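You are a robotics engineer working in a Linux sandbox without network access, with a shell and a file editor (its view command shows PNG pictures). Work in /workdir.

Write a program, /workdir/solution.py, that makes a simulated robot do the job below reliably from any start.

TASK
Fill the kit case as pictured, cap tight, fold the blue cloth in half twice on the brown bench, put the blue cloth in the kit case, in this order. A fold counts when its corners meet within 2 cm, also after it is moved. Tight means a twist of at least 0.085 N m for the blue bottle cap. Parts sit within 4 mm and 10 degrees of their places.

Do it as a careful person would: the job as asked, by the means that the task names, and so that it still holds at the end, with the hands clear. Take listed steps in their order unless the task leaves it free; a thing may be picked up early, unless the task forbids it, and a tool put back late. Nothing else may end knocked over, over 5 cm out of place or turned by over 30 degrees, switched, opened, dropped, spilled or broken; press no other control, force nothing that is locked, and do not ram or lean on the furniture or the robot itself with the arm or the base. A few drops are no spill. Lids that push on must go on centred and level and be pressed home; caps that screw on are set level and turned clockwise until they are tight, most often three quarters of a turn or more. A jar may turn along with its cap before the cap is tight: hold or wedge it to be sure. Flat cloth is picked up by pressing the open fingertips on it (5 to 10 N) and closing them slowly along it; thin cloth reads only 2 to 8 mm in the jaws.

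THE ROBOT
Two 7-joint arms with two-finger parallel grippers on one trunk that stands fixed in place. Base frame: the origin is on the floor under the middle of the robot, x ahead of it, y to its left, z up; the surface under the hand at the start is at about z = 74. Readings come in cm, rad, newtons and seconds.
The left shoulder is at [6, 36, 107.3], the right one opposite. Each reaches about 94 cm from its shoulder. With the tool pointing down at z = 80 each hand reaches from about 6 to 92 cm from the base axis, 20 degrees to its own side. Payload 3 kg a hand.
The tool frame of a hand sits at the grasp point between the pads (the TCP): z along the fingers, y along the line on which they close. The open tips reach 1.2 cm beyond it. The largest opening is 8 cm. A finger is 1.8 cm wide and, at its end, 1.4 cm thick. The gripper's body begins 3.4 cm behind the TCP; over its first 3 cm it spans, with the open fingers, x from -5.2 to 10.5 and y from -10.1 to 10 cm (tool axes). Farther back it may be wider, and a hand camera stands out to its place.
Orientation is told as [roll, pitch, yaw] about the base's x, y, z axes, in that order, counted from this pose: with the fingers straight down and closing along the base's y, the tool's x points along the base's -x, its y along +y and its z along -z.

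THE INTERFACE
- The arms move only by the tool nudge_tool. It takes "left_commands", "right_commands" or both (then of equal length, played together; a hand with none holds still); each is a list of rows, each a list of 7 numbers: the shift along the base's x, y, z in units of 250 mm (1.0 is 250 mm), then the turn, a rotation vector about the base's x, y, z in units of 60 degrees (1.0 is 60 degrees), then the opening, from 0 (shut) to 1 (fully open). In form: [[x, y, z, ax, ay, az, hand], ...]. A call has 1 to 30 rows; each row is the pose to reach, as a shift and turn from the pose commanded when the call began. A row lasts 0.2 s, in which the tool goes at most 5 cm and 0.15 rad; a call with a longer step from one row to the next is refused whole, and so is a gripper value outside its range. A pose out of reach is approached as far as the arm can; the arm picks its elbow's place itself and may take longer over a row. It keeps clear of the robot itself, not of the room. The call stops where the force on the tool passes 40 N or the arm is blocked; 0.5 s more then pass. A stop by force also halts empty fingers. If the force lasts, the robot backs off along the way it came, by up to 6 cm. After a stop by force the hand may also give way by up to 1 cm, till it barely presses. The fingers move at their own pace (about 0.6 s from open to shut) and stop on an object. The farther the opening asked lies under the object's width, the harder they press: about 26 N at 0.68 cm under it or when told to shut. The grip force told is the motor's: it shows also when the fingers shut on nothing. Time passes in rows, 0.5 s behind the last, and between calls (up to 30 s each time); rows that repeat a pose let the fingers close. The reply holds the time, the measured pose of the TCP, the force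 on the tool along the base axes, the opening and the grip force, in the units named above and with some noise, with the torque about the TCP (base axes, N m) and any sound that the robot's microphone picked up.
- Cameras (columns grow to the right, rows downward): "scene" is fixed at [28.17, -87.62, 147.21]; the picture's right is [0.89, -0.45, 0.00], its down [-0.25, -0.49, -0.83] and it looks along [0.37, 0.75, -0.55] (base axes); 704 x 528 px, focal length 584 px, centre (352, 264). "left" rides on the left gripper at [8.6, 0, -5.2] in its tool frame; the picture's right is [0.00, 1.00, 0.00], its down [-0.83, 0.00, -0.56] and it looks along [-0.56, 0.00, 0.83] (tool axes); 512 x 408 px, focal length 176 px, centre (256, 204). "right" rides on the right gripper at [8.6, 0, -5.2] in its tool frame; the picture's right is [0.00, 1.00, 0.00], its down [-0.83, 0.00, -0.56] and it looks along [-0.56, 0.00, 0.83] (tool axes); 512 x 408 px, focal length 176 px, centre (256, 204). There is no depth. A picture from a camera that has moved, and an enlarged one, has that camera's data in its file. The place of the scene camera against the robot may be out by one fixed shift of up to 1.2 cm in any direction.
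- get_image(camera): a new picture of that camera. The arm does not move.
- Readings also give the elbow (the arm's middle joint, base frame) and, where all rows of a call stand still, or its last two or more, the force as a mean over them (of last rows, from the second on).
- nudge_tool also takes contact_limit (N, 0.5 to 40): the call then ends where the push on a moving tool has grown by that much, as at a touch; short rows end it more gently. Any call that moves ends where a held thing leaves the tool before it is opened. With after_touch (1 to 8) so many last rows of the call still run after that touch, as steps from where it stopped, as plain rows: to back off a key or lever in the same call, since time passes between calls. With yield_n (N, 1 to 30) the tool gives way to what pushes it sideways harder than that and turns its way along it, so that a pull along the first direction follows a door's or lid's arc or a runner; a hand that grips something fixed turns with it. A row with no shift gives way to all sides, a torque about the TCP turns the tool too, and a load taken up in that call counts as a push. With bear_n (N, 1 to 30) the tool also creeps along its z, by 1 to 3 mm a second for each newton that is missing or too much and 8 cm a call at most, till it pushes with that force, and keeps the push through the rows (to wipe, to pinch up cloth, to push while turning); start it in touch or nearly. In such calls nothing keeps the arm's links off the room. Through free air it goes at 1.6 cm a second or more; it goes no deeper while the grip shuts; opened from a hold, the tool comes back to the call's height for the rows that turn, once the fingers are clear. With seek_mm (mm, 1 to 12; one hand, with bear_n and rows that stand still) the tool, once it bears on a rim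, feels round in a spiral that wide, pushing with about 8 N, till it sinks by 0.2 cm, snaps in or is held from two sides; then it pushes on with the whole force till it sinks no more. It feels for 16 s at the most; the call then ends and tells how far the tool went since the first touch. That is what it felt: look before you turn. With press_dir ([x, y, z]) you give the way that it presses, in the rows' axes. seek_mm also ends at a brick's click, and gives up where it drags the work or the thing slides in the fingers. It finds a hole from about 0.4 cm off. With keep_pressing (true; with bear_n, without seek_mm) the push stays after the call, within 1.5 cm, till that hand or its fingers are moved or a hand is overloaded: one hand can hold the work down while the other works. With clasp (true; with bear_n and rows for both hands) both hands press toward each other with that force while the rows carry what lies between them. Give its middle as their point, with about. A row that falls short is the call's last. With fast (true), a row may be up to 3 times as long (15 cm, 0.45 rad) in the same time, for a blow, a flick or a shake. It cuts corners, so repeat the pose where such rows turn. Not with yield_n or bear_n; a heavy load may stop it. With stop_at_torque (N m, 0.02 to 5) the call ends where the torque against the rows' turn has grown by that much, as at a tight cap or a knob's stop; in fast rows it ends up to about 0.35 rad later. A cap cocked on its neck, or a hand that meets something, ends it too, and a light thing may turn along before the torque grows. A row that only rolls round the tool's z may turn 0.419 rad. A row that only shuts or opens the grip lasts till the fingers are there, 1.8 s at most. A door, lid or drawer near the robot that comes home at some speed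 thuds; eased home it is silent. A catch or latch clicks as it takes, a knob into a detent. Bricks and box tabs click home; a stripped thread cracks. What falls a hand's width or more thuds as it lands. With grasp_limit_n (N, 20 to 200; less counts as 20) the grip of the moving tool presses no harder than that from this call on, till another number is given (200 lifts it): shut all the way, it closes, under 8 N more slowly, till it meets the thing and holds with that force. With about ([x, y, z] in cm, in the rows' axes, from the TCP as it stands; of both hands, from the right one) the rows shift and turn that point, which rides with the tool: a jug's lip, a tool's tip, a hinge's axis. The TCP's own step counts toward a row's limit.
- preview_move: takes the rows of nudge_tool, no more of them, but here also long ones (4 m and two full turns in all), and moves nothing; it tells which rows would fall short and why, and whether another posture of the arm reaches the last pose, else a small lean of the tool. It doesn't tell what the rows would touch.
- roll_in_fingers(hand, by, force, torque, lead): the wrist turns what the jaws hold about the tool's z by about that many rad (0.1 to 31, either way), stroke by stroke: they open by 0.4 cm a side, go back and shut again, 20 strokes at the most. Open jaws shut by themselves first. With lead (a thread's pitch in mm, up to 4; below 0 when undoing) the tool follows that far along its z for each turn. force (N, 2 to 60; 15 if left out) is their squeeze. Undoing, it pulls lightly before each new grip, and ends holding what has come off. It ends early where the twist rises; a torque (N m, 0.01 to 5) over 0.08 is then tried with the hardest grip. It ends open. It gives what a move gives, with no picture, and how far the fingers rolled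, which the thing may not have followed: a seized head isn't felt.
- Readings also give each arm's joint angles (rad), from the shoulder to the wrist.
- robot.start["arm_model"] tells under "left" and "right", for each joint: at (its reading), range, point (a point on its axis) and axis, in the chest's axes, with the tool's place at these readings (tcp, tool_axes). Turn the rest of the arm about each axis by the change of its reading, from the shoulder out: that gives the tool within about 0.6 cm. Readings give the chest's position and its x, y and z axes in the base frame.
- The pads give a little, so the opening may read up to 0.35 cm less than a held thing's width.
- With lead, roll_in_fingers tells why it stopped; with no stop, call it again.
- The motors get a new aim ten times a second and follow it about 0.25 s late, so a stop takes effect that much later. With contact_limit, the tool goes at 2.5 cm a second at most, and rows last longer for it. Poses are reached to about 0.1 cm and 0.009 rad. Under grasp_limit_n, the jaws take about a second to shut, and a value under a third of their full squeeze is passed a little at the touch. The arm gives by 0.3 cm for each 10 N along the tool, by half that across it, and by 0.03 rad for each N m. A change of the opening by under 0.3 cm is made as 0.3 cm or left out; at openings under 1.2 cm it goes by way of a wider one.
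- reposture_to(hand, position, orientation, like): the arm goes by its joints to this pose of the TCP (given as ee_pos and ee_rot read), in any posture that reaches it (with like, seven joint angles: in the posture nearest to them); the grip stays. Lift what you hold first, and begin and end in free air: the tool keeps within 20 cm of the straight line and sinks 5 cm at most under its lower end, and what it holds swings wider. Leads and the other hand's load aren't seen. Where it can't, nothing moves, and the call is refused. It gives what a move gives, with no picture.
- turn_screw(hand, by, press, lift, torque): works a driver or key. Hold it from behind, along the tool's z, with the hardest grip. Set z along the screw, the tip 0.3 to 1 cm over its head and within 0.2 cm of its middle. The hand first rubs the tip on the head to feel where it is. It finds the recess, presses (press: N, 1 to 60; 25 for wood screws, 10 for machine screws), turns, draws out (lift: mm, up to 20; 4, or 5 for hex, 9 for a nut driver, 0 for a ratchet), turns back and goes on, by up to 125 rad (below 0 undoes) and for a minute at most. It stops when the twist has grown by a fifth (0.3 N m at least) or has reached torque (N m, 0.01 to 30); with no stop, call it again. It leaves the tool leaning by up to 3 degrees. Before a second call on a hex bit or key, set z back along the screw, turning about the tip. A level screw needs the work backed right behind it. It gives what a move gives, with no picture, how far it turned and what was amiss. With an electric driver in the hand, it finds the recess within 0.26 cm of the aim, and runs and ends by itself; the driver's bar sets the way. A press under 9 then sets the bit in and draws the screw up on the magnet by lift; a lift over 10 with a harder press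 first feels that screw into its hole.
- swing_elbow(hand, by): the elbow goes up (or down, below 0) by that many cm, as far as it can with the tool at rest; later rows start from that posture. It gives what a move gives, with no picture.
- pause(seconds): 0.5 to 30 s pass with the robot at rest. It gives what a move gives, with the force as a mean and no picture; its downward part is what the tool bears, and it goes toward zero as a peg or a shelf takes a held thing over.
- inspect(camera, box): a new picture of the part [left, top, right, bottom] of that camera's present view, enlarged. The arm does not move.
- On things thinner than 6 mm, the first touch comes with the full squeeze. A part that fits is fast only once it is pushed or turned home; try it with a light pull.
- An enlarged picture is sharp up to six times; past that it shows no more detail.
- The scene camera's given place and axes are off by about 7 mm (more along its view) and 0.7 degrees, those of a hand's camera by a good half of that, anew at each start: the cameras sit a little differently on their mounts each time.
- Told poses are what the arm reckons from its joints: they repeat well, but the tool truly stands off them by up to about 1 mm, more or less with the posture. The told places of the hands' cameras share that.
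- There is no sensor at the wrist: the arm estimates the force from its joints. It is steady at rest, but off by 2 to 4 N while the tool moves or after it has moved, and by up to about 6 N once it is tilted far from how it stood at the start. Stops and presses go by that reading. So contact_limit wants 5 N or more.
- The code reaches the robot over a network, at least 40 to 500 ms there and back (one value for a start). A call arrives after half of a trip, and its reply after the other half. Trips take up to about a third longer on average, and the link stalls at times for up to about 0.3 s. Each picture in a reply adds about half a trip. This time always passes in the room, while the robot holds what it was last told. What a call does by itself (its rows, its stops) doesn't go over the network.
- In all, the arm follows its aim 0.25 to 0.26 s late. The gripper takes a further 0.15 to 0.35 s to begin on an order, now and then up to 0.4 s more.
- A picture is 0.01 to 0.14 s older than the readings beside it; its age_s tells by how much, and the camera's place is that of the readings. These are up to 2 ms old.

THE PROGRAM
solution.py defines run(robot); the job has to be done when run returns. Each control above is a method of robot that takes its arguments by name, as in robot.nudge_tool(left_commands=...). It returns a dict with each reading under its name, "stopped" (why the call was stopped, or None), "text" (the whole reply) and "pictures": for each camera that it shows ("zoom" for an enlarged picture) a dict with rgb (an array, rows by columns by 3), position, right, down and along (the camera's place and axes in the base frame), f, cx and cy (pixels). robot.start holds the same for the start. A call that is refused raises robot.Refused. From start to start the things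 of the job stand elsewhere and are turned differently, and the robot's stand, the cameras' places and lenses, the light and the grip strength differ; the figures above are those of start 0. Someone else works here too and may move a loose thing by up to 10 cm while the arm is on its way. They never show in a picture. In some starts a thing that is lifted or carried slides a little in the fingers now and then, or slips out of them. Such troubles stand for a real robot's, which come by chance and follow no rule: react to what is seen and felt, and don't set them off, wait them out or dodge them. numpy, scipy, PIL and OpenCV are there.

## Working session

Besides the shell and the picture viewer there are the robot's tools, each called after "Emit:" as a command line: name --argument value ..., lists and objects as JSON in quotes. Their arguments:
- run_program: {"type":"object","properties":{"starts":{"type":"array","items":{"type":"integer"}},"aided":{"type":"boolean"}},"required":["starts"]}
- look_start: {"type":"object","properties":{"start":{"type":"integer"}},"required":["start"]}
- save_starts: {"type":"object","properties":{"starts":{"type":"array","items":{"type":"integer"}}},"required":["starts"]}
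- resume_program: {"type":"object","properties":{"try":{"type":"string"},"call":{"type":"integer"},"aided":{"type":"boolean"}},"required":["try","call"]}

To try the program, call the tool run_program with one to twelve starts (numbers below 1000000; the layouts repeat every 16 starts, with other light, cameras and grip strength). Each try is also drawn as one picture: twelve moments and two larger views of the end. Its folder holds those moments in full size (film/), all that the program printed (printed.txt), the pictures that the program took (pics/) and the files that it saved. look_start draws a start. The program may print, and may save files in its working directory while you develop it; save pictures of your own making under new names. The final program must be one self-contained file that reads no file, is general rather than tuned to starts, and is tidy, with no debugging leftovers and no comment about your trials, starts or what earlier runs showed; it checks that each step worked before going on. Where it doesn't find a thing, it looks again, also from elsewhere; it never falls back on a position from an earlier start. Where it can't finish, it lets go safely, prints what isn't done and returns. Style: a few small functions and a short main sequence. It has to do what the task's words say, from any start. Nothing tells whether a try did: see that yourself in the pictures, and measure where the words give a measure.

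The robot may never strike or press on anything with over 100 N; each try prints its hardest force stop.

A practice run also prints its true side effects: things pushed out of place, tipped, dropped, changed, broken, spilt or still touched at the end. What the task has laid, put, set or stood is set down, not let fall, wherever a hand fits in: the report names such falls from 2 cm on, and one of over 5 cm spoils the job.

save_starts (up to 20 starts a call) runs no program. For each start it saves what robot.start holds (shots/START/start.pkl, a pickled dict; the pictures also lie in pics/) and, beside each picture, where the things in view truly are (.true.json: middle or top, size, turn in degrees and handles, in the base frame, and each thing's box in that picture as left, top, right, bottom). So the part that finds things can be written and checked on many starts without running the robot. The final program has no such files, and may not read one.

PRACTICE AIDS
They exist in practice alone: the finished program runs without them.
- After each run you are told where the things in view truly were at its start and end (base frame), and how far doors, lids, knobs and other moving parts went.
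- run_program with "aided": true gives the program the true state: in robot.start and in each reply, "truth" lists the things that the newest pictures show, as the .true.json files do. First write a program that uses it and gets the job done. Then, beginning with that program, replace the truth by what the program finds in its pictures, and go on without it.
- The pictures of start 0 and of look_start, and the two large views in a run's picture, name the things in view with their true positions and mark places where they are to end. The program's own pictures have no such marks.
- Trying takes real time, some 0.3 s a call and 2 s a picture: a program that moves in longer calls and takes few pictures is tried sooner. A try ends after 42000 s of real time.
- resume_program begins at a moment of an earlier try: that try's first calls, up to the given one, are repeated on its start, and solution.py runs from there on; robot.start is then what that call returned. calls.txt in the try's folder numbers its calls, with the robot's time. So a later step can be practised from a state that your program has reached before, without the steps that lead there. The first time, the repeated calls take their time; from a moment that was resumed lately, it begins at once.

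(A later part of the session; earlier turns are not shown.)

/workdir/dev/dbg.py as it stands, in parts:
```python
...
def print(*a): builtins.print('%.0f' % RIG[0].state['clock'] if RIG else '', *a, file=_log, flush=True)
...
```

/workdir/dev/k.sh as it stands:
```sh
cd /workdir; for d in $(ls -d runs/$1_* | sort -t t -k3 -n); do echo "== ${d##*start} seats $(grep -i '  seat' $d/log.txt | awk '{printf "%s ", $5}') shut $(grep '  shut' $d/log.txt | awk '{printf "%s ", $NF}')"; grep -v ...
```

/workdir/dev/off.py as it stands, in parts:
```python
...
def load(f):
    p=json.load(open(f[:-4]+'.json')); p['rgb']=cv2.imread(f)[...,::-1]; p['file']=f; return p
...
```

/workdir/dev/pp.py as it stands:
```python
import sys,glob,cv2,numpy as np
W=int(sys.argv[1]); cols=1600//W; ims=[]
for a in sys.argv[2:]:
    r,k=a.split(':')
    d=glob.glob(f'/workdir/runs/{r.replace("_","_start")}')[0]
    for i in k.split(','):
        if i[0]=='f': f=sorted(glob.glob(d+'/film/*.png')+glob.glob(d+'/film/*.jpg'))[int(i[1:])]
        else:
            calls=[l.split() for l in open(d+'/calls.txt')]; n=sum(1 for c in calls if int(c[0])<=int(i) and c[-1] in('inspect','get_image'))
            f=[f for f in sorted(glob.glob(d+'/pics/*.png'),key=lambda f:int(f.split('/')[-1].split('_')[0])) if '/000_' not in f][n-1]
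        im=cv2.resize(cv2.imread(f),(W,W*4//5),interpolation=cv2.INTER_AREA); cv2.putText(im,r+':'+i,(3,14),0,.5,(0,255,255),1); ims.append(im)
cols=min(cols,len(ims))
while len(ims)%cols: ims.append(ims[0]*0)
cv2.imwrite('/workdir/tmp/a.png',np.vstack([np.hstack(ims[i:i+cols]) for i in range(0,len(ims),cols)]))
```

Emit:
run_program --starts '[3,9,215,216,209,224,226,228,229,234,236,238]' --aided true

```text
start 3: the program ran to its end; ended at 677 s after 339 calls; force stops 0; side effects: none; picture: runs/064_start3/film.png
truly, at the start (base frame, cm): silver dip bottle middle [39.7, 26.0, 77.6], turned 147.0 degrees; red polish pot middle [69.7, 16.2, 76.2], turned 85.0 degrees; round brush middle [51.9, 34.2, 79.2], turned 119.0 degrees; blue bottle cap middle [64.9, 40.7, 74.8], turned 70.0 degrees; white pot lid middle [40.7, 39.1, 74.5], turned 68.0 degrees; blue cloth middle [57.2, 5.3, 74.0], its own corners [[40.7, 20.2, 74.1], [42.4, -10.1, 74.1], [72.7, -9.0, 74.1], [71.1, 21.2, 74.1]], 100% lying open; brown bench top [64.0, 3.0, 74.0], turned -90.0 degrees; kit case top [46.0, -27.0, 74.4], turned -90.0 degrees; brush block middle [51.9, 34.2, 75.2], turned -61.0 degrees; kit case middle [49.0, -27.0, 75.5], turned -90.0 degrees
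truly, at the end (base frame, cm): silver dip bottle middle [59.6, -20.5, 78.0], turned 100.0 degrees; red polish pot middle [59.5, -27.6, 76.5], turned 123.0 degrees; round brush middle [59.5, -34.1, 79.1], turned 105.0 degrees; blue bottle cap middle [59.6, -20.5, 81.0], turned -177.0 degrees; white pot lid middle [59.5, -27.6, 78.5], turned 42.0 degrees; blue cloth middle [63.3, -0.9, 74.6], its own corners [[47.9, -4.2, 74.1], [56.5, -15.9, 74.1], [74.2, -7.9, 74.1], [66.4, 19.5, 74.1]], 72% lying open; brown bench top [64.0, 3.0, 74.0], turned -90.0 degrees; kit case top [46.0, -27.1, 74.4], turned -90.0 degrees; kit case middle [49.0, -27.1, 75.5], turned -90.0 degrees; care kit leaflet middle [83.7, -9.0, 87.3], turned -94.0 degrees; brush block middle [51.9, 34.3, 75.2], turned -61.0 degrees

start 9: the program ran to its end; ended at 715 s after 354 calls; force stops 0; side effects: none; picture: runs/064_start9/film.png
truly, at the start (base frame, cm): silver dip bottle middle [47.3, 23.5, 77.6], turned 160.0 degrees; red polish pot middle [38.3, 24.6, 76.1], turned -163.0 degrees; round brush middle [71.7, 18.7, 79.2], turned 104.0 degrees; blue bottle cap middle [56.7, 24.3, 74.8], turned -17.0 degrees; white pot lid middle [64.1, 21.4, 74.5], turned -71.0 degrees; blue cloth middle [57.1, -3.5, 74.0], its own corners [[39.9, 10.6, 74.1], [43.0, -19.5, 74.1], [73.3, -17.0, 74.1], [70.2, 13.1, 74.1]], 100% lying open; brown bench top [69.0, -2.0, 74.0], turned -90.0 degrees; kit case top [51.0, -32.0, 74.4], turned -90.0 degrees; brush block middle [71.7, 18.7, 75.2], turned -76.0 degrees; kit case middle [54.0, -32.0, 75.5], turned -90.0 degrees; care kit leaflet middle [88.0, 1.1, 87.3], turned -89.0 degrees
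truly, at the end (base frame, cm): silver dip bottle middle [64.7, -25.5, 78.0], turned 161.0 degrees; red polish pot middle [64.6, -32.6, 76.5], turned -154.0 degrees; round brush middle [64.6, -39.0, 79.1], turned 118.0 degrees; blue bottle cap middle [64.7, -25.5, 81.0], turned 108.0 degrees; white pot lid middle [64.6, -32.6, 78.5], turned -65.0 degrees; blue cloth middle [51.6, -32.0, 75.1], its own corners [[44.1, -24.6, 74.6], [45.0, -24.4, 75.6], [45.0, -26.0, 75.4], [44.8, -24.9, 74.5]], 24% lying open; brown bench top [69.0, -2.0, 74.0], turned -90.0 degrees; kit case top [51.2, -32.0, 74.4], turned -90.0 degrees; kit case middle [54.2, -32.0, 75.5], turned -90.0 degrees

start 215: the program ran to its end; ended at 616 s after 347 calls; force stops 0; side effects: none; picture: runs/064_start215/film.png
truly, at the start (base frame, cm): silver dip bottle middle [37.9, 48.3, 77.6], turned 138.0 degrees; red polish pot middle [33.7, 35.4, 76.1], turned 39.0 degrees; round brush middle [59.0, 23.6, 79.2], turned 81.0 degrees; blue bottle cap middle [48.4, 21.5, 74.8], turned -63.0 degrees; white pot lid middle [31.5, 24.7, 74.5], turned -101.0 degrees; blue cloth middle [36.0, 3.5, 74.0], its own corners [[19.8, 18.6, 74.1], [20.9, -11.6, 74.1], [51.3, -11.0, 74.1], [50.1, 19.2, 74.1]], 100% lying open; brown bench top [54.0, 3.0, 74.0], turned -90.0 degrees; kit case top [36.0, -27.0, 74.4], turned -90.0 degrees; brush block middle [59.0, 23.6, 75.2], turned -99.0 degrees; kit case middle [39.0, -27.0, 75.5], turned -90.0 degrees; care kit leaflet middle [76.8, -5.4, 87.3], turned -91.0 degrees
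truly, at the end (base frame, cm): silver dip bottle middle [49.6, -20.5, 78.0], turned 74.0 degrees; red polish pot middle [49.7, -27.7, 76.5], turned 39.0 degrees; round brush middle [49.5, -34.2, 79.1], turned 75.0 degrees; blue bottle cap middle [49.6, -20.5, 81.0], turned 103.0 degrees; white pot lid middle [49.7, -27.7, 78.5], turned -95.0 degrees; blue cloth middle [36.3, -26.5, 75.1], its own corners [[29.1, -20.1, 74.7], [29.3, -18.7, 75.2], [29.6, -20.0, 75.2], [29.4, -20.0, 74.5]], 24% lying open; brown bench top [54.0, 3.0, 74.0], turned -90.0 degrees; kit case top [36.1, -27.1, 74.4], turned -90.0 degrees; kit case middle [39.1, -27.1, 75.5], turned -90.0 degrees; care kit leaflet middle [76.8, -5.4, 87.3], turned -91.0 degrees

start 216: the program ran to its end; ended at 642 s after 323 calls; force stops 0; side effects: none; picture: runs/064_start216/film.png
truly, at the start (base frame, cm): silver dip bottle middle [47.5, 26.4, 77.6], turned -97.0 degrees; red polish pot middle [53.3, 19.0, 76.1], turned 121.0 degrees; round brush middle [74.3, 18.1, 79.2], turned 71.0 degrees; blue bottle cap middle [42.1, 16.7, 74.8], turned 82.0 degrees; white pot lid middle [69.8, 35.3, 74.5], turned 95.0 degrees; blue cloth middle [56.9, -2.9, 74.0], its own corners [[41.0, 12.6, 74.1], [41.5, -17.7, 74.1], [71.9, -17.8, 74.1], [71.4, 12.5, 74.1]], 100% lying open; brown bench top [69.0, -2.0, 74.0], turned -90.0 degrees; kit case top [51.0, -32.0, 74.4], turned -90.0 degrees; kit case middle [54.0, -32.0, 75.5], turned -90.0 degrees; care kit leaflet middle [87.7, -13.6, 87.3], turned -102.0 degrees; brush block middle [74.3, 18.1, 75.2], turned -109.0 degrees
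truly, at the end (base frame, cm): silver dip bottle middle [64.6, -25.4, 78.0], turned -128.0 degrees; red polish pot middle [64.6, -32.4, 76.5], turned 123.0 degrees; round brush middle [64.5, -39.0, 79.1], turned 75.0 degrees; blue bottle cap middle [64.6, -25.4, 81.0], turned -97.0 degrees; white pot lid middle [64.6, -32.4, 78.5], turned 89.0 degrees; blue cloth middle [51.6, -32.5, 75.5], its own corners [[45.1, -26.5, 74.9], [45.1, -24.7, 75.5], [44.8, -25.8, 75.4], [44.9, -26.5, 74.5]], 23% lying open; brown bench top [69.0, -2.0, 74.0], turned -90.0 degrees; kit case top [51.1, -32.0, 74.4], turned -90.0 degrees; kit case middle [54.1, -32.0, 75.5], turned -90.0 degrees; care kit leaflet middle [87.7, -13.6, 87.3], turned -102.0 degrees

start 209: the program ran to its end; ended at 580 s after 302 calls; force stops 0; side effects: none; picture: runs/064_start209/film.png
truly, at the start (base frame, cm): silver dip bottle middle [55.4, 30.1, 77.6], turned 78.0 degrees; red polish pot middle [65.5, 22.0, 76.1], turned 85.0 degrees; round brush middle [71.9, 18.4, 79.2], turned 70.0 degrees; blue bottle cap middle [52.2, 22.5, 74.8], turned 43.0 degrees; white pot lid middle [76.3, 31.2, 74.5], turned -166.0 degrees; blue cloth middle [60.6, -1.2, 74.0], its own corners [[44.3, 13.9, 74.1], [45.5, -16.3, 74.1], [75.9, -15.7, 74.1], [74.7, 14.5, 74.1]], 100% lying open; brown bench top [79.0, -2.0, 74.0], turned -90.0 degrees; kit case top [61.0, -32.0, 74.4], turned -90.0 degrees; kit case middle [64.0, -32.0, 75.5], turned -90.0 degrees; brush block middle [71.9, 18.4, 75.2], turned -110.0 degrees
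truly, at the end (base frame, cm): silver dip bottle middle [74.9, -25.4, 78.0], turned -162.0 degrees; red polish pot middle [74.8, -32.5, 76.5], turned 116.0 degrees; round brush middle [74.7, -39.0, 79.1], turned 87.0 degrees; blue bottle cap middle [74.9, -25.4, 81.0], turned 17.0 degrees; white pot lid middle [74.8, -32.5, 78.5], turned -169.0 degrees; blue cloth middle [60.6, -1.2, 74.0], its own corners [[44.5, 13.9, 74.1], [45.5, -16.3, 74.1], [75.9, -15.7, 74.1], [74.6, 14.5, 74.1]], 100% lying open; brown bench top [79.0, -2.0, 74.0], turned -90.0 degrees; kit case top [61.3, -31.9, 74.4], turned -90.0 degrees; kit case middle [64.3, -31.9, 75.5], turned -90.0 degrees; brush block middle [71.9, 18.4, 75.2], turned -110.0 degrees

start 224: the program ran to its end; ended at 703 s after 374 calls; force stops 0; side effects: none; picture: runs/064_start224/film.png
truly, at the start (base frame, cm): silver dip bottle middle [71.6, 45.4, 77.6], turned 162.0 degrees; red polish pot middle [42.6, 40.7, 76.1], turned 57.0 degrees; round brush middle [70.7, 36.9, 79.2], turned 89.0 degrees; blue bottle cap middle [42.3, 31.1, 74.8], turned 29.0 degrees; white pot lid middle [52.5, 33.1, 74.5], turned 79.0 degrees; blue cloth middle [51.8, 6.5, 74.0], its own corners [[35.5, 21.6, 74.1], [36.8, -8.7, 74.1], [67.1, -8.0, 74.1], [65.9, 22.3, 74.1]], 100% lying open; brown bench top [64.0, 8.0, 74.0], turned -90.0 degrees; kit case top [46.0, -22.0, 74.4], turned -90.0 degrees; kit case middle [49.0, -22.0, 75.5], turned -90.0 degrees; brush block middle [70.7, 36.9, 75.2], turned -91.0 degrees; care kit leaflet middle [84.4, -3.9, 87.3], turned -85.0 degrees
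truly, at the end (base frame, cm): silver dip bottle middle [59.7, -15.5, 78.0], turned -129.0 degrees; red polish pot middle [59.7, -22.6, 76.5], turned 41.0 degrees; round brush middle [59.5, -29.2, 79.1], turned 77.0 degrees; blue bottle cap middle [59.7, -15.5, 81.0], turned 126.0 degrees; white pot lid middle [59.7, -22.6, 78.5], turned 74.0 degrees; blue cloth middle [46.4, -22.0, 75.3], its own corners [[38.9, -15.2, 74.8], [39.3, -15.3, 75.3], [39.1, -16.5, 75.1], [39.3, -15.0, 74.5]], 23% lying open; brown bench top [64.0, 8.0, 74.0], turned -90.0 degrees; kit case top [46.1, -22.1, 74.4], turned -90.0 degrees; kit case middle [49.1, -22.1, 75.5], turned -90.0 degrees; care kit leaflet middle [84.4, -3.9, 87.3], turned -85.0 degrees; brush block middle [70.7, 36.9, 75.2], turned -91.0 degrees

start 226: the program ran to its end; ended at 607 s after 323 calls; force stops 0; side effects: none; picture: runs/064_start226/film.png
truly, at the start (base frame, cm): silver dip bottle middle [42.5, 35.9, 77.6], turned 15.0 degrees; red polish pot middle [39.1, 20.5, 76.1], turned -105.0 degrees; round brush middle [58.3, 29.7, 79.2], turned 72.0 degrees; blue bottle cap middle [45.2, 17.8, 74.8], turned 147.0 degrees; white pot lid middle [51.2, 25.2, 74.5], turned -174.0 degrees; blue cloth middle [47.2, -3.1, 74.0], its own corners [[30.1, 11.1, 74.1], [33.0, -19.0, 74.1], [63.3, -16.7, 74.1], [60.4, 13.4, 74.1]], 100% lying open; brown bench top [59.0, -2.0, 74.0], turned -90.0 degrees; kit case top [41.0, -32.0, 74.4], turned -90.0 degrees; brush block middle [58.3, 29.7, 75.2], turned -108.0 degrees; care kit leaflet middle [77.0, 8.0, 87.3], turned -101.0 degrees; kit case middle [44.0, -32.0, 75.5], turned -90.0 degrees
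truly, at the end (base frame, cm): silver dip bottle middle [54.7, -25.4, 78.0], turned -28.0 degrees; red polish pot middle [54.7, -32.6, 76.5], turned -78.0 degrees; round brush middle [54.5, -39.0, 79.1], turned 55.0 degrees; blue bottle cap middle [54.7, -25.4, 81.0], turned -132.0 degrees; white pot lid middle [54.7, -32.6, 78.5], turned 176.0 degrees; blue cloth middle [41.0, -33.1, 75.3], its own corners [[34.0, -27.0, 74.6], [32.8, -26.5, 74.8], [32.4, -27.7, 74.9], [34.1, -27.1, 74.5]], 25% lying open; brown bench top [59.0, -2.0, 74.0], turned -90.0 degrees; kit case top [41.1, -32.0, 74.4], turned -90.0 degrees; kit case middle [44.1, -32.0, 75.5], turned -90.0 degrees; brush block middle [58.3, 29.7, 75.2], turned -108.0 degrees

start 228: the program ran to its end; ended at 1018 s after 785 calls; force stops 0; side effects: none; picture: runs/064_start228/film.png
truly, at the start (base frame, cm): silver dip bottle middle [42.5, 38.1, 77.6], turned -62.0 degrees; red polish pot middle [51.6, 26.2, 76.1], turned -141.0 degrees; round brush middle [58.8, 34.0, 79.2], turned 97.0 degrees; blue bottle cap middle [57.8, 26.9, 74.8], turned -94.0 degrees; white pot lid middle [41.2, 30.7, 74.5], turned 141.0 degrees; blue cloth middle [49.1, 2.2, 74.0], its own corners [[33.4, 17.9, 74.1], [33.5, -12.4, 74.1], [63.8, -12.9, 74.1], [63.8, 17.4, 74.1]], 100% lying open; brown bench top [64.0, 3.0, 74.0], turned -90.0 degrees; kit case top [46.0, -27.0, 74.4], turned -90.0 degrees; brush block middle [58.8, 34.0, 75.2], turned -83.0 degrees; kit case middle [49.0, -27.0, 75.5], turned -90.0 degrees; care kit leaflet middle [85.5, 14.3, 87.3], turned -95.0 degrees
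truly, at the end (base frame, cm): silver dip bottle middle [59.6, -20.4, 78.0], turned -75.0 degrees; red polish pot middle [51.6, 26.2, 76.1], turned -141.0 degrees; round brush middle [58.8, 34.0, 79.2], turned 97.0 degrees; blue bottle cap middle [43.0, 21.0, 74.8], turned 157.0 degrees; white pot lid middle [41.2, 30.7, 74.5], turned 141.0 degrees; blue cloth middle [49.1, 2.2, 74.0], its own corners [[33.4, 17.9, 74.1], [33.5, -12.4, 74.1], [63.8, -12.9, 74.1], [63.8, 17.4, 74.1]], 100% lying open; brown bench top [64.0, 3.0, 74.0], turned -90.0 degrees; kit case top [46.0, -27.0, 74.4], turned -90.0 degrees; kit case middle [49.0, -27.0, 75.5], turned -90.0 degrees; brush block middle [58.8, 34.0, 75.2], turned -83.0 degrees

start 229: the program ran to its end; ended at 482 s after 268 calls; force stops 3, the hardest at 68 N; side effects: none; picture: runs/064_start229/film.png
truly, at the start (base frame, cm): silver dip bottle middle [51.9, 21.6, 77.6], turned 180.0 degrees; red polish pot middle [71.7, 29.1, 76.1], turned -112.0 degrees; round brush middle [54.9, 28.2, 79.2], turned 83.0 degrees; blue bottle cap middle [68.2, 20.0, 74.8], turned -161.0 degrees; white pot lid middle [49.5, 36.3, 74.5], turned -71.0 degrees; blue cloth middle [60.0, -1.9, 74.0], its own corners [[43.7, 13.2, 74.1], [45.0, -17.1, 74.1], [75.3, -16.3, 74.1], [74.1, 13.9, 74.1]], 100% lying open; brown bench top [69.0, -2.0, 74.0], turned -90.0 degrees; kit case top [51.0, -32.0, 74.4], turned -90.0 degrees; kit case middle [54.0, -32.0, 75.5], turned -90.0 degrees; brush block middle [54.9, 28.2, 75.2], turned -97.0 degrees; care kit leaflet middle [88.3, 3.5, 87.3], turned -96.0 degrees
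truly, at the end (base frame, cm): silver dip bottle middle [46.1, 0.0, 77.6], turned -125.0 degrees; red polish pot middle [71.7, 29.1, 76.1], turned -112.0 degrees; round brush middle [54.9, 28.2, 79.2], turned 83.0 degrees; blue bottle cap middle [68.2, 20.0, 74.8], turned -161.0 degrees; white pot lid middle [49.5, 36.3, 74.5], turned -71.0 degrees; blue cloth middle [61.8, -8.6, 74.6], its own corners [[43.1, -7.9, 74.1], [50.3, -20.4, 75.1], [76.7, -16.4, 74.1], [66.6, 11.1, 74.1]], 78% lying open; brown bench top [69.0, -2.0, 74.0], turned -90.0 degrees; kit case top [51.4, -33.2, 74.4], turned -92.0 degrees; kit case middle [54.4, -33.3, 75.5], turned -92.0 degrees; care kit leaflet middle [88.3, 3.5, 87.3], turned -96.0 degrees; brush block middle [54.9, 28.2, 75.2], turned -97.0 degrees

start 234: the program ran to its end; ended at 875 s after 443 calls; force stops 0; side effects: none; picture: runs/064_start234/film.png
truly, at the start (base frame, cm): silver dip bottle middle [39.0, 36.8, 77.6], turned -144.0 degrees; red polish pot middle [48.9, 32.5, 76.1], turned -74.0 degrees; round brush middle [51.5, 39.3, 79.2], turned 96.0 degrees; blue bottle cap middle [42.9, 53.5, 74.8], turned 52.0 degrees; white pot lid middle [35.7, 28.7, 74.5], turned -115.0 degrees; blue cloth middle [53.0, 6.7, 74.0], its own corners [[36.9, 22.0, 74.1], [37.7, -8.2, 74.1], [68.1, -8.0, 74.1], [67.3, 22.2, 74.1]], 100% lying open; brown bench top [64.0, 8.0, 74.0], turned -90.0 degrees; kit case top [46.0, -22.0, 74.4], turned -90.0 degrees; brush block middle [51.5, 39.3, 75.2], turned -84.0 degrees; kit case middle [49.0, -22.0, 75.5], turned -90.0 degrees; care kit leaflet middle [82.1, 19.6, 87.3], turned -103.0 degrees
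truly, at the end (base frame, cm): silver dip bottle middle [59.7, -15.4, 78.0], turned -48.0 degrees; red polish pot middle [59.7, -22.5, 76.5], turned -112.0 degrees; round brush middle [59.6, -29.0, 79.1], turned 86.0 degrees; blue bottle cap middle [59.7, -15.4, 81.0], turned -42.0 degrees; white pot lid middle [59.7, -22.5, 78.5], turned -112.0 degrees; blue cloth middle [46.7, -22.3, 75.2], its own corners [[39.8, -15.2, 74.6], [39.9, -15.2, 75.0], [39.4, -16.5, 75.1], [39.8, -15.3, 74.5]], 24% lying open; brown bench top [64.0, 8.0, 74.0], turned -90.0 degrees; kit case top [46.2, -22.0, 74.4], turned -90.0 degrees; kit case middle [49.2, -22.0, 75.5], turned -90.0 degrees; brush block middle [51.4, 39.3, 75.2], turned -84.0 degrees

start 236: the program ran to its end; ended at 507 s after 257 calls; force stops 0; side effects: none; picture: runs/064_start236/film.png
truly, at the start (base frame, cm): silver dip bottle middle [64.6, 27.9, 77.6], turned -18.0 degrees; red polish pot middle [48.7, 21.5, 76.1], turned 161.0 degrees; round brush middle [70.7, 20.5, 79.2], turned 67.0 degrees; blue bottle cap middle [58.5, 32.6, 74.8], turned -101.0 degrees; white pot lid middle [44.9, 28.4, 74.5], turned -148.0 degrees; blue cloth middle [49.7, -7.0, 74.0], its own corners [[31.3, 5.4, 74.1], [37.2, -24.3, 74.1], [67.1, -18.9, 74.1], [61.2, 10.8, 74.1]], 100% lying open; brown bench top [64.0, -7.0, 74.0], turned -90.0 degrees; kit case top [46.0, -37.0, 74.4], turned -90.0 degrees; brush block middle [70.7, 20.5, 75.2], turned -113.0 degrees; kit case middle [49.0, -37.0, 75.5], turned -90.0 degrees; care kit leaflet middle [84.4, -12.3, 87.3], turned -87.0 degrees
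truly, at the end (base frame, cm): silver dip bottle middle [45.3, 31.0, 76.6], turned 10.0 degrees; red polish pot middle [48.7, 21.5, 76.1], turned 161.0 degrees; round brush middle [70.7, 20.5, 79.2], turned 67.0 degrees; blue bottle cap middle [58.5, 32.6, 74.8], turned -101.0 degrees; white pot lid middle [44.9, 28.4, 74.5], turned -147.0 degrees; blue cloth middle [49.7, -7.0, 74.0], its own corners [[31.3, 5.4, 74.1], [37.2, -24.3, 74.1], [67.1, -18.9, 74.1], [61.2, 10.8, 74.1]], 100% lying open; brown bench top [64.0, -7.0, 74.0], turned -90.0 degrees; kit case top [46.0, -37.0, 74.4], turned -90.0 degrees; brush block middle [70.7, 20.5, 75.2], turned -113.0 degrees; kit case middle [49.0, -37.0, 75.5], turned -90.0 degrees

start 238: the program ran to its end; ended at 976 s after 540 calls; force stops 1, the hardest at 54 N; side effects: none; picture: runs/064_start238/film.png
truly, at the start (base frame, cm): silver dip bottle middle [62.8, 29.0, 77.6], turned -15.0 degrees; red polish pot middle [58.5, 36.8, 76.1], turned 176.0 degrees; round brush middle [51.1, 27.1, 79.2], turned 98.0 degrees; blue bottle cap middle [31.4, 29.9, 74.8], turned -59.0 degrees; white pot lid middle [40.1, 24.7, 74.5], turned -43.0 degrees; blue cloth middle [43.3, 0.8, 74.0], its own corners [[28.4, 17.2, 74.1], [27.0, -13.0, 74.1], [57.3, -15.0, 74.1], [58.7, 15.2, 74.1]], 100% lying open; brown bench top [54.0, -2.0, 74.0], turned -90.0 degrees; kit case top [36.0, -32.0, 74.4], turned -90.0 degrees; care kit leaflet middle [70.1, -4.0, 87.3], turned -90.0 degrees; brush block middle [51.1, 27.1, 75.2], turned -82.0 degrees; kit case middle [39.0, -32.0, 75.5], turned -90.0 degrees
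truly, at the end (base frame, cm): silver dip bottle middle [50.7, -31.6, 78.0], turned -55.0 degrees; red polish pot middle [49.7, -38.6, 76.5], turned 75.0 degrees; round brush middle [48.8, -45.1, 79.1], turned -18.0 degrees; blue bottle cap middle [50.7, -31.6, 81.0], turned 76.0 degrees; white pot lid middle [49.7, -38.6, 78.5], turned -13.0 degrees; blue cloth middle [39.8, -10.5, 74.9], its own corners [[38.5, 0.3, 74.1], [26.4, -13.6, 74.1], [54.9, -19.0, 74.1], [37.6, -14.3, 74.1]], 42% lying open; brown bench top [54.0, -2.0, 74.0], turned -90.0 degrees; kit case top [36.4, -36.3, 74.4], turned -98.0 degrees; kit case middle [39.3, -36.7, 75.5], turned -98.0 degrees; care kit leaflet middle [70.1, -4.0, 87.3], turned -90.0 degrees; brush block middle [51.1, 27.1, 75.2], turned -82.0 degrees
```

```bash
cd /workdir; sh dev/k.sh 064 | grep -v 'heard: snap'
```

```text
== 3 seats 1 1 1 1 1  shut 
STOP #49 stopped in row 26 (right hand): the held thing left the tool; the commanded pose is now the measured one
Trying again: the bottle is not in the fingers.
  NOT PACKED bottle [54.7, -11.4, 75.8] tilt 90 yaw 165.0
search #61 bottle [1.18 3.32]
locate #68 right bottle [0.77 3.48] 74 LYING -106
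locate #76 left bottle [1.61 3.27] -112 LYING -113
STOP #124 stopped in row 5 (left hand): the held thing left the tool; the commanded pose is now the measured one
Trying again: the cap is not in the fingers.
  NOT PACKED cap [64.8, 40.5, 74.8] tilt 0 yaw 70.0
  HOLD #319 brush [ 0.12 -0.03  0.32] -1.0 true [0.09 0.01 0.28] 0
Not done: the fingers cannot get at the cloth
== 9 seats 1 1 1 8 2  shut 0.23 0.23 0.32 0.38 
STOP #131 stopped in row 6 (right hand): the held thing left the tool; the commanded pose is now the measured one
Trying again: the pot is not in the fingers.
  NOT PACKED pot [38.5, 24.0, 76.1] tilt 0 yaw -165.0
  SEAT lid True 8 [80.04 80.   79.53] [ 0.32 -0.05] 0.38
f1err [0.2 0.4 0.2] [-0.6  1.4  0. ]
fold2 x -0.1  0.3  0.8  y  0.8  1.0  0.3  z 0.1 1.1 1.2 top 2.8 [15.7 16. ] SP 1.5
case  x -0.7  0.2  0.2  y  0.3  0.5 -1.1  z 0.1 1.1 0.9 top 4.2 [15.5 15.5] SP 1.8
== 209 seats 1 1 1 1 1  shut 
STOP #40 stopped in row 5 (left hand): the held thing left the tool; the commanded pose is now the measured one
Trying again: the bottle is not in the fingers.
  NOT PACKED bottle [56.0, 27.0, 77.6] tilt 0 yaw 79.0
  tight False [ 74.67 -25.33  81.34]
Not done: the cloth is not where it was
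== 215 seats 1 5 5 1 1  shut 0.18 0.0 0.18 0.36 0.4 
  SEAT cap True 5 [82.88 82.89 81.99] [-0.05 -0.21] 1.20
  SEAT pot True 5 [80.61 80.74 78.39] [ 0.06 -0.19] 0.60
  HOLD #237 brush [-0.2   0.13  0.32] 1.6666666666666665 true [0.08 0.04 0.03] 0
f1err [0.5 0.4 0.2] [-0.1  1.3  0.2]
fold2 x  0.4 -0.1  0.2  y  0.6  1.9  1.6  z 0.0 0.7 0.7 top 3.5 [15.9 16.5] SP 2.0
case  x -0.3 -0.1  0.2  y -0.1  1.3  0.0  z 0.2 0.7 0.7 top 4.3 [15.3 15.9] SP 1.5
== 216 seats 1 1 1 1 2  shut 0.21 0.18 0.32 0.46 
Trying again: the pot is not in the fingers.
  NOT PACKED pot [61.5, 24.0, 76.1] tilt 0 yaw 123.0
f1err [1.1 0.  0.8] [-0.1  1.4  0.1]
fold2 x  0.9  0.2  0.5  y  0.2  1.5  1.4  z 0.4 1.6 1.4 top 3.8 [16.3 16. ] SP 2.2
case  x  0.2  0.2 -0.1  y  0.0  1.8  0.7  z 0.4 1.0 0.9 top 5.4 [16.1 15.7] SP 2.1
== 224 seats 1 3 3 3 3  shut 0.23 0.23 1.08 0.32 
f1err [0.8 0.5 0.2] [-0.3  1.5  0. ]
fold2 x  0.6  0.7  0.6  y  0.6  0.0 -0.6  z 0.0 1.0 1.1 top 4.5 [15.5 15.6] SP 1.6
case  x -0.4  0.0 -0.2  y -0.2 -0.3 -1.5  z 0.3 0.8 0.6 top 4.6 [15.4 15. ] SP 1.6
== 226 seats 1 1 1 1 1  shut 0.21 0.21 0.93 0.4 
STOP #126 stopped in row 6 (right hand): the held thing left the tool; the commanded pose is now the measured one
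Trying again: the pot is not in the fingers.
  NOT PACKED pot [39.0, 20.3, 76.1] tilt 0 yaw -103.0
STOP #142 stopped in row 14 (right hand): the held thing left the tool; the commanded pose is now the measured one
Trying again: the pot is not in the fingers.
  NOT PACKED pot [43.2, 5.2, 76.2] tilt 0 yaw -100.0
f1err [0.5 0.5 0.1] [-0.2  1.2  0. ]
fold2 x  0.4 -0.4 -0.1  y  0.7  1.5  1.5  z 0.0 1.0 0.9 top 3.2 [16.2 17. ] SP 1.8
case  x -0.1 -1.3 -1.7  y  0.1  0.6 -0.6  z 0.1 0.3 0.4 top 4.6 [16.3 16. ] SP 1.8
== 228 seats 1 23 23 0 23 23  shut 
search #33 brush [-1.91 -0.15]
STOP #84 stopped in row 7 (left hand): the held thing left the tool; the commanded pose is now the measured one
Trying again: the cap is not in the fingers.
  NOT PACKED cap [54.9, 29.1, 74.8] tilt 180 yaw -151.0
STOP #122 stopped in row 13 (right hand): the held thing left the tool; the commanded pose is now the measured one
Trying again: the cap is not in the fingers.
  NOT PACKED cap [47.8, 8.4, 74.9] tilt 180 yaw 131.0
  SEAT cap False 23 [83.19 83.19 83.2 ] [ 0.11 -0.02] 1.19
  NOT PACKED cap [43.1, 21.1, 74.8] tilt 180 yaw 127.0
  SEAT cap False 23 [83.09 83.09 83.09] [0.11 0.03] 1.19
  NOT PACKED cap [43.1, 21.2, 74.8] tilt 180 yaw 142.0
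  HOLD #450 cap [-0.91 -0.01  0.34] 27.0 true [-0.    0.07 -0.01] 179
  SEAT cap False 0 [] [0.08 0.05] 1.19
  NOT PACKED cap [43.1, 21.1, 74.8] tilt 180 yaw 142.0
STOP #472 stopped in row 18 (right hand): the held thing left the tool; the commanded pose is now the measured one
Trying again: the cap is not in the fingers.
  NOT PACKED cap [51.7, -0.2, 74.9] tilt 180 yaw 153.0
  SEAT cap False 23 [83.19 83.19 83.18] [ 0.11 -0.02] 1.19
  NOT PACKED cap [43.1, 21.1, 74.8] tilt 180 yaw 157.0
  SEAT cap False 23 [83.19 83.18 83.21] [0.06 0.  ] 1.20
  NOT PACKED cap [43.0, 21.0, 74.8] tilt 180 yaw 157.0
Not done: the cap is not in its place
== 229 seats 0 0 0 0 0 0 0  shut 
CAL FAILED right
CAL FAILED right
CAL FAILED right
  HOLD #76 bottle [ 0. -0.  0.] None true [ 0.04 -0.03 -0.03] 0
  SEAT bottle False 0 [] [-0.24 -0.08] 0.62
  HOLD #82 bottle [ 0. -0.  0.] None true [0.09 0.   0.01] 0
  NOT PACKED bottle [46.0, 16.9, 77.6] tilt 0 yaw 177.0
  HOLD #103 bottle [-0.  0.  0.] None true [ 0.09 -0.05  0.02] 2
  SEAT bottle False 0 [] [-0.21 -0.32] 0.63
STOP #104 stopped in row 26 (right hand): the held thing left the tool; the commanded pose is now the measured one
Trying again: the bottle is not in the fingers.
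  NOT PACKED bottle [47.9, 9.6, 77.7] tilt 0 yaw -158.0
STOP #123 stopped in row 19 (right hand): the held thing left the tool; the commanded pose is now the measured one
Trying again: the bottle is not in the fingers.
  NOT PACKED bottle [57.5, -10.4, 77.7] tilt 0 yaw -150.0
  HOLD #151 bottle [-0. -0.  0.] None true [0.03 0.03 0.07] 0
  SEAT bottle False 0 [] [-0.22 -0.06] 0.57
  HOLD #157 bottle [-0. -0.  0.] None true [ 0.06 -0.02  0.15] 0
  NOT PACKED bottle [46.0, -0.1, 77.6] tilt 0 yaw -135.0
  HOLD #176 bottle [ 0. -0.  0.] None true [-0.   -0.06 -0.1 ] 2
  SEAT bottle False 0 [] [-0.24 -0.35] 0.55
  HOLD #182 bottle [ 0.  0. -0.] None true [-0.01  0.02 -0.1 ] 2
  NOT PACKED bottle [46.1, -0.1, 77.6] tilt 0 yaw -137.0
  HOLD #203 bottle [-2.97  0.11 -0.01] 34.0 true [-1.88  0.02  2.32] 39
  SEAT bottle False 0 [] [0.49 0.35] 0.26
STOP #204 stopped in row 15 (right hand): the force on the tool passed its limit at 68 N (the readings are from after the stop); the command
STOP #206 stopped in row 2 (right hand): the force on the tool passed its limit at 47 N (the readings are from after the stop); the commande
  HOLD #207 bottle [-1.88  0.07 -0.75] 26.666666666666668 true [-0.06 -1.41  2.87] 30
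STOP #208 stopped in row 4 (right hand): the force on the tool passed its limit at 50 N (the readings are from after the stop); the commande
  NOT PACKED bottle [48.4, -0.6, 77.6] tilt 0 yaw -129.0
  HOLD #230 bottle [0. 0. 0.] None true [ 0.09 -0.01 -0.08] 5
  SEAT bottle False 0 [] [-0.17 -0.08] 0.69
  HOLD #236 bottle [-0. -0. -0.] None true [-0.01 -0.03 -0.14] 4
  NOT PACKED bottle [46.1, -0.1, 77.6] tilt 0 yaw -126.0
  HOLD #257 bottle [-0. -0.  0.] None true [ 0.04 -0.02 -0.01] 1
  SEAT bottle False 0 [] [-0.22 -0.08] 0.69
  HOLD #262 bottle [0. 0. 0.] None true [ 0.08 -0.02 -0.02] 1
  NOT PACKED bottle [46.1, 0.0, 77.6] tilt 0 yaw -125.0
Not done: the bottle is not in its place
== 234 seats 1 1 1 23 1  shut 0.22 0.22 0.34 0.36 
  tight False [ 59.64 -15.44  81.3 ]
locate #195 left lid NONE lid [35.7, 28.7, 74.5] tilt 0 yaw -115.0
  SEAT lid True 23 [79.95 80.04 79.49] [ 0.34 -0.46] 0.43
f1err [0.5 0.3 0.1] [0.6 0.8 0.2]
fold2 x  0.4  0.0 -0.1  y  0.3  0.4  0.1  z 0.0 0.9 0.9 top 2.9 [16.1 16.1] SP 1.0
case  x  0.0  0.1 -0.4  y  0.1  0.1 -1.2  z 0.1 0.5 0.6 top 4.4 [15.4 15.1] SP 1.4
== 236 seats  shut 
search #32 brush [-11.83   6.42]
  #33 left hand out of reach, approached as far as the arm can: row 23 (row 23: joint 7 at its end (1 is at the shoulder); short by 0.9 cm a
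  #35 left hand out of reach, approached as far as the arm can: row 2 (row 2: joint 2, 7 at its end (1 is at the shoulder); short by 1.5 cm 
  #36 left hand out of reach, approached as far as the arm can: row 2 (row 2: joint 2, 7 at its end (1 is at the shoulder); short by 3.0 cm 
Trying again: the hand cannot get at the bottle.
  NOT PACKED bottle [64.6, 27.9, 77.6] tilt 0 yaw -18.0
STOP #51 stopped in row 8 (left hand): the held thing left the tool; the commanded pose is now the measured one
Trying again: the bottle is not in the fingers.
  NOT PACKED bottle [61.4, 23.8, 75.7] tilt 90 yaw -37.0
search #57 bottle [1.99 2.86]
locate #63 left bottle [2.19 2.86] 53 LYING -127
STOP #98 stopped in row 11 (left hand): the held thing left the tool; the commanded pose is now the measured one
Trying again: the bottle is not in the fingers.
  NOT PACKED bottle [45.3, 31.0, 76.6] tilt 74 yaw 10.0
search #106 bottle [-0.2  -2.21]
locate #113 right bottle [-0.4  -1.91] 87 LYING 88
locate #124 left bottle NONE bottle [45.3, 31.0, 76.6] tilt 74 yaw 10.0
search #127 bottle [-0.71  1.3 ]
locate #140 left bottle NONE bottle [45.3, 31.0, 76.6] tilt 74 yaw 10.0
search #143 bottle [-0.74  1.36]
locate #156 left bottle NONE bottle [45.3, 31.0, 76.6] tilt 74 yaw 10.0
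search #160 bottle [-0.3  -2.22]
locate #166 left bottle NONE bottle [45.3, 31.0, 76.6] tilt 74 yaw 10.0
search #168 bottle [-0.29 -2.23]
Trying again: the hand cannot get at the bottle.
  NOT PACKED bottle [45.3, 31.0, 76.6] tilt 74 yaw 10.0
search #182 bottle [-0.22 -2.18]
locate #190 right bottle [-0.41 -1.88] 87 LYING 88
locate #203 left bottle NONE bottle [45.3, 31.0, 76.6] tilt 74 yaw 10.0
search #205 bottle [-0.16 -2.24]
locate #211 left bottle NONE bottle [45.3, 31.0, 76.6] tilt 74 yaw 10.0
search #213 bottle [-0.27 -2.25]
locate #219 left bottle NONE bottle [45.3, 31.0, 76.6] tilt 74 yaw 10.0
search #221 bottle [-0.72  1.28]
locate #229 left bottle NONE bottle [45.3, 31.0, 76.6] tilt 74 yaw 10.0
search #231 bottle [-0.32 -2.15]
locate #237 left bottle NONE bottle [45.3, 31.0, 76.6] tilt 74 yaw 10.0
search #239 bottle [-0.21 -2.24]
locate #245 left bottle NONE bottle [45.3, 31.0, 76.6] tilt 74 yaw 10.0
search #247 bottle [-0.27 -2.22]
locate #255 left bottle NONE bottle [45.3, 31.0, 76.6] tilt 74 yaw 10.0
Not done: the bottle could not be picked up
== 238 seats 1 23 1 1 1 1 2  shut 
  HOLD #64 bottle [-0.19  0.01  2.24] 1.6666666666666665 true [-0.44 -0.11  2.7 ] 1
  NOT PACKED bottle [49.2, -24.9, 77.9] tilt 3 yaw 13.0
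  SEAT bottle False 23 [81.   81.1  81.11] [-0.05  0.  ] 0.65
  HOLD #243 bottle [-0.42  0.09 -0.42] 6.0 true [ 0.1  -0.09 -0.17] 2
  NOT PACKED bottle [32.0, -0.3, 77.7] tilt 0 yaw -4.0
Trying again: the pot is not in the fingers.
  NOT PACKED pot [62.3, 45.3, 76.1] tilt 0 yaw 173.0
locate #423 right brush [ 2.94 -3.26] 130 LYING 131
locate #428 left brush [ 3.08 -3.32] -49 LYING 131
STOP #446 stopped in row 2 (left hand): the force on the tool passed its limit at 54 N (the readings are from after the stop); the commanded
Trying again: the brush is not in the fingers.
  NOT PACKED brush [37.9, 7.2, 74.7] tilt 89 yaw -42.0
search #458 brush [2.72 3.72]
locate #464 right brush [2.89 3.35] 48 LYING -132
locate #468 left brush [2.88 3.43] 48 LYING -131
Not done: the cloth does not lie spread within reach
```

```bash
cd /workdir; for s in 3 209 229 236 238; do echo $s: $(grep inspect runs/064_start$s/calls.txt | awk '{printf "%s ",$1}'); done; python3 dev/pp.py 400 064_3:61,76,115,319 064_209:298,302 064_229:5,7,9,11 064_236:32,106
```

```text
3: 3 5 7 9 11 13 15 18 20 22 24 26 28 30 32 34 36 38 41 54 57 59 61 64 66 68 72 74 76 95 105 113 117 130 134 136 149 157 166 196 200 210 218 229 236 240 253 261 274 286 290 300 308 319 329 332 334
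209: 3 5 7 9 11 13 15 18 20 22 24 26 28 30 32 34 45 48 50 52 54 67 74 86 96 98 112 153 156 169 177 190 200 204 216 224 237 249 253 266 274 286 295 298 300
229: 3 5 7 9 11 13 15 17 19 21 23 25 27 29 31 33 35 37 41 43 46 48 50 52 54 56 58 60 63 76 82 88 90 103 109 112 115 128 131 133 135 138 151 157 164 167 176 182 189 193 203 207 213 215 217 219 230 236 242 244 257 262 268
236: 3 5 7 9 11 13 15 18 20 22 24 26 28 30 32 34 40 44 46 54 57 59 61 63 90 103 106 109 111 113 116 118 120 122 124 127 130 132 134 136 138 140 143 146 148 150 152 154 156 160 162 164 166 168 170 178 182 186 188 190 195 197 199 201 203 205 207 209 211 213 215 217 219 221 223 225 227 229 231 233 235 237 239 241 243 245 247 249 251 253 255
238: 3 5 7 9 11 13 15 18 20 22 24 26 28 30 32 34 45 52 64 73 75 78 81 84 87 90 92 95 98 100 111 243 250 252 265 272 274 285 316 319 331 334 337 348 355 366 373 375 389 400 403 416 423 426 428 454 458 462 464 468 493 505 521 524 527 530 533 537 540
```

View /workdir/tmp/a.png

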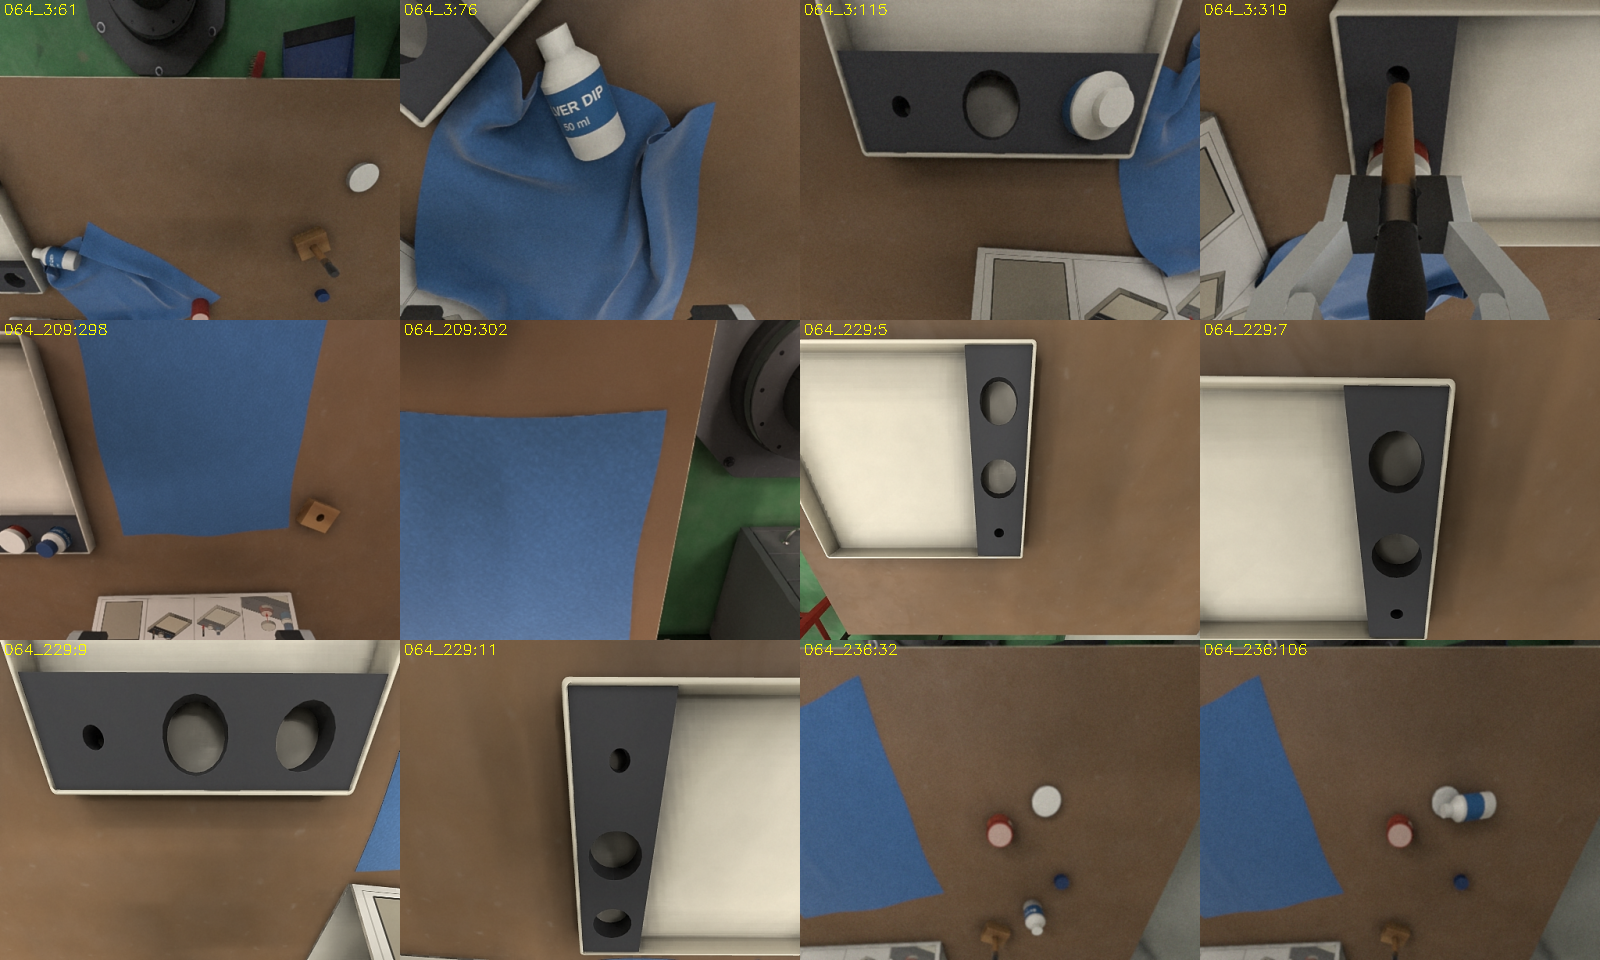

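```bash
cd /workdir; cat > /tmp/s.py <<'EOF'
import glob,json,collections,cv2,numpy as np
D={}
for f in glob.glob('runs/0[0-6]*/pics/000_right.json'):
    s=int(f.split('start')[1].split('/')[0]); D[s]=[json.load(open(f.replace('right',h))) for h in ('right','left')]
print(len(D),collections.Counter((d[0]['f'],d[1]['f'],d[0]['cx'],round(d[0]['along'][0],1)) for d in D.values()))
for s in (229,5,21): print(D.get(s,[0])[0])
EOF
python3 /tmp/s.py; ls runs/064_start229/pics | sed -n 7,18p | tr '\n' ' '; cat runs/064_start229/pics/00[3-4]_*.json; echo; cat runs/064_start9/pics/00[3-4]_*.json; python3 - <<'EOF'
import cv2,numpy as np
cv2.imwrite('/workdir/tmp/a.png',np.hstack([cv2.imread(f'/workdir/runs/064_start{s}/pics/000_right.png') for s in (229,9,209)]))
EOF
```

```text
89 Counter({(175.7, 175.7, 256.0, 0.6): 89})
{'position': [45.62, -16.05, 107.62], 'right': [0.0004, 1.0, -0.0017], 'down': [0.8276, 0.0006, 0.5614], 'along': [0.5614, -0.0016, -0.8276], 'f': 175.7, 'cx': 256.0, 'cy': 204.0, 'age_s': 0.047}
{'position': [52.36, -18.85, 109.48], 'right': [-0.0011, 1.0, -0.0015], 'down': [0.827, 0.0017, 0.5623], 'along': [0.5623, -0.0005, -0.827], 'f': 175.7, 'cx': 256.0, 'cy': 204.0, 'age_s': 0.049}
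{'position': [55.99, -15.21, 114.03], 'right': [-0.0019, 1.0, 0.0005], 'down': [0.8268, 0.0013, 0.5625], 'along': [0.5625, 0.0015, -0.8268], 'f': 175.7, 'cx': 256.0, 'cy': 204.0, 'age_s': 0.037}
004_zoom.json 004_zoom.png 006_zoom.json 006_zoom.png 009_zoom.json 009_zoom.png 011_zoom.json 011_zoom.png 014_zoom.json 014_zoom.png 016_zoom.json 016_zoom.png {"position": [37.48, -31.89, 109.17], "right": [0.001, 1.0, -0.0013], "down": [0.8274, -0.0, 0.5615], "along": [0.5615, -0.0016, -0.8274], "f": 281.2, "cx": 256.0, "cy": 326.4, "age_s": 0.017}
{"position": [37.48, -31.94, 109.16], "right": [-0.0025, 1.0, -0.0017], "down": [0.8265, 0.003, 0.5629], "along": [0.5629, -0.0, -0.8265], "f": 281.2, "cx": 256.0, "cy": 326.4, "age_s": 0.027}
```

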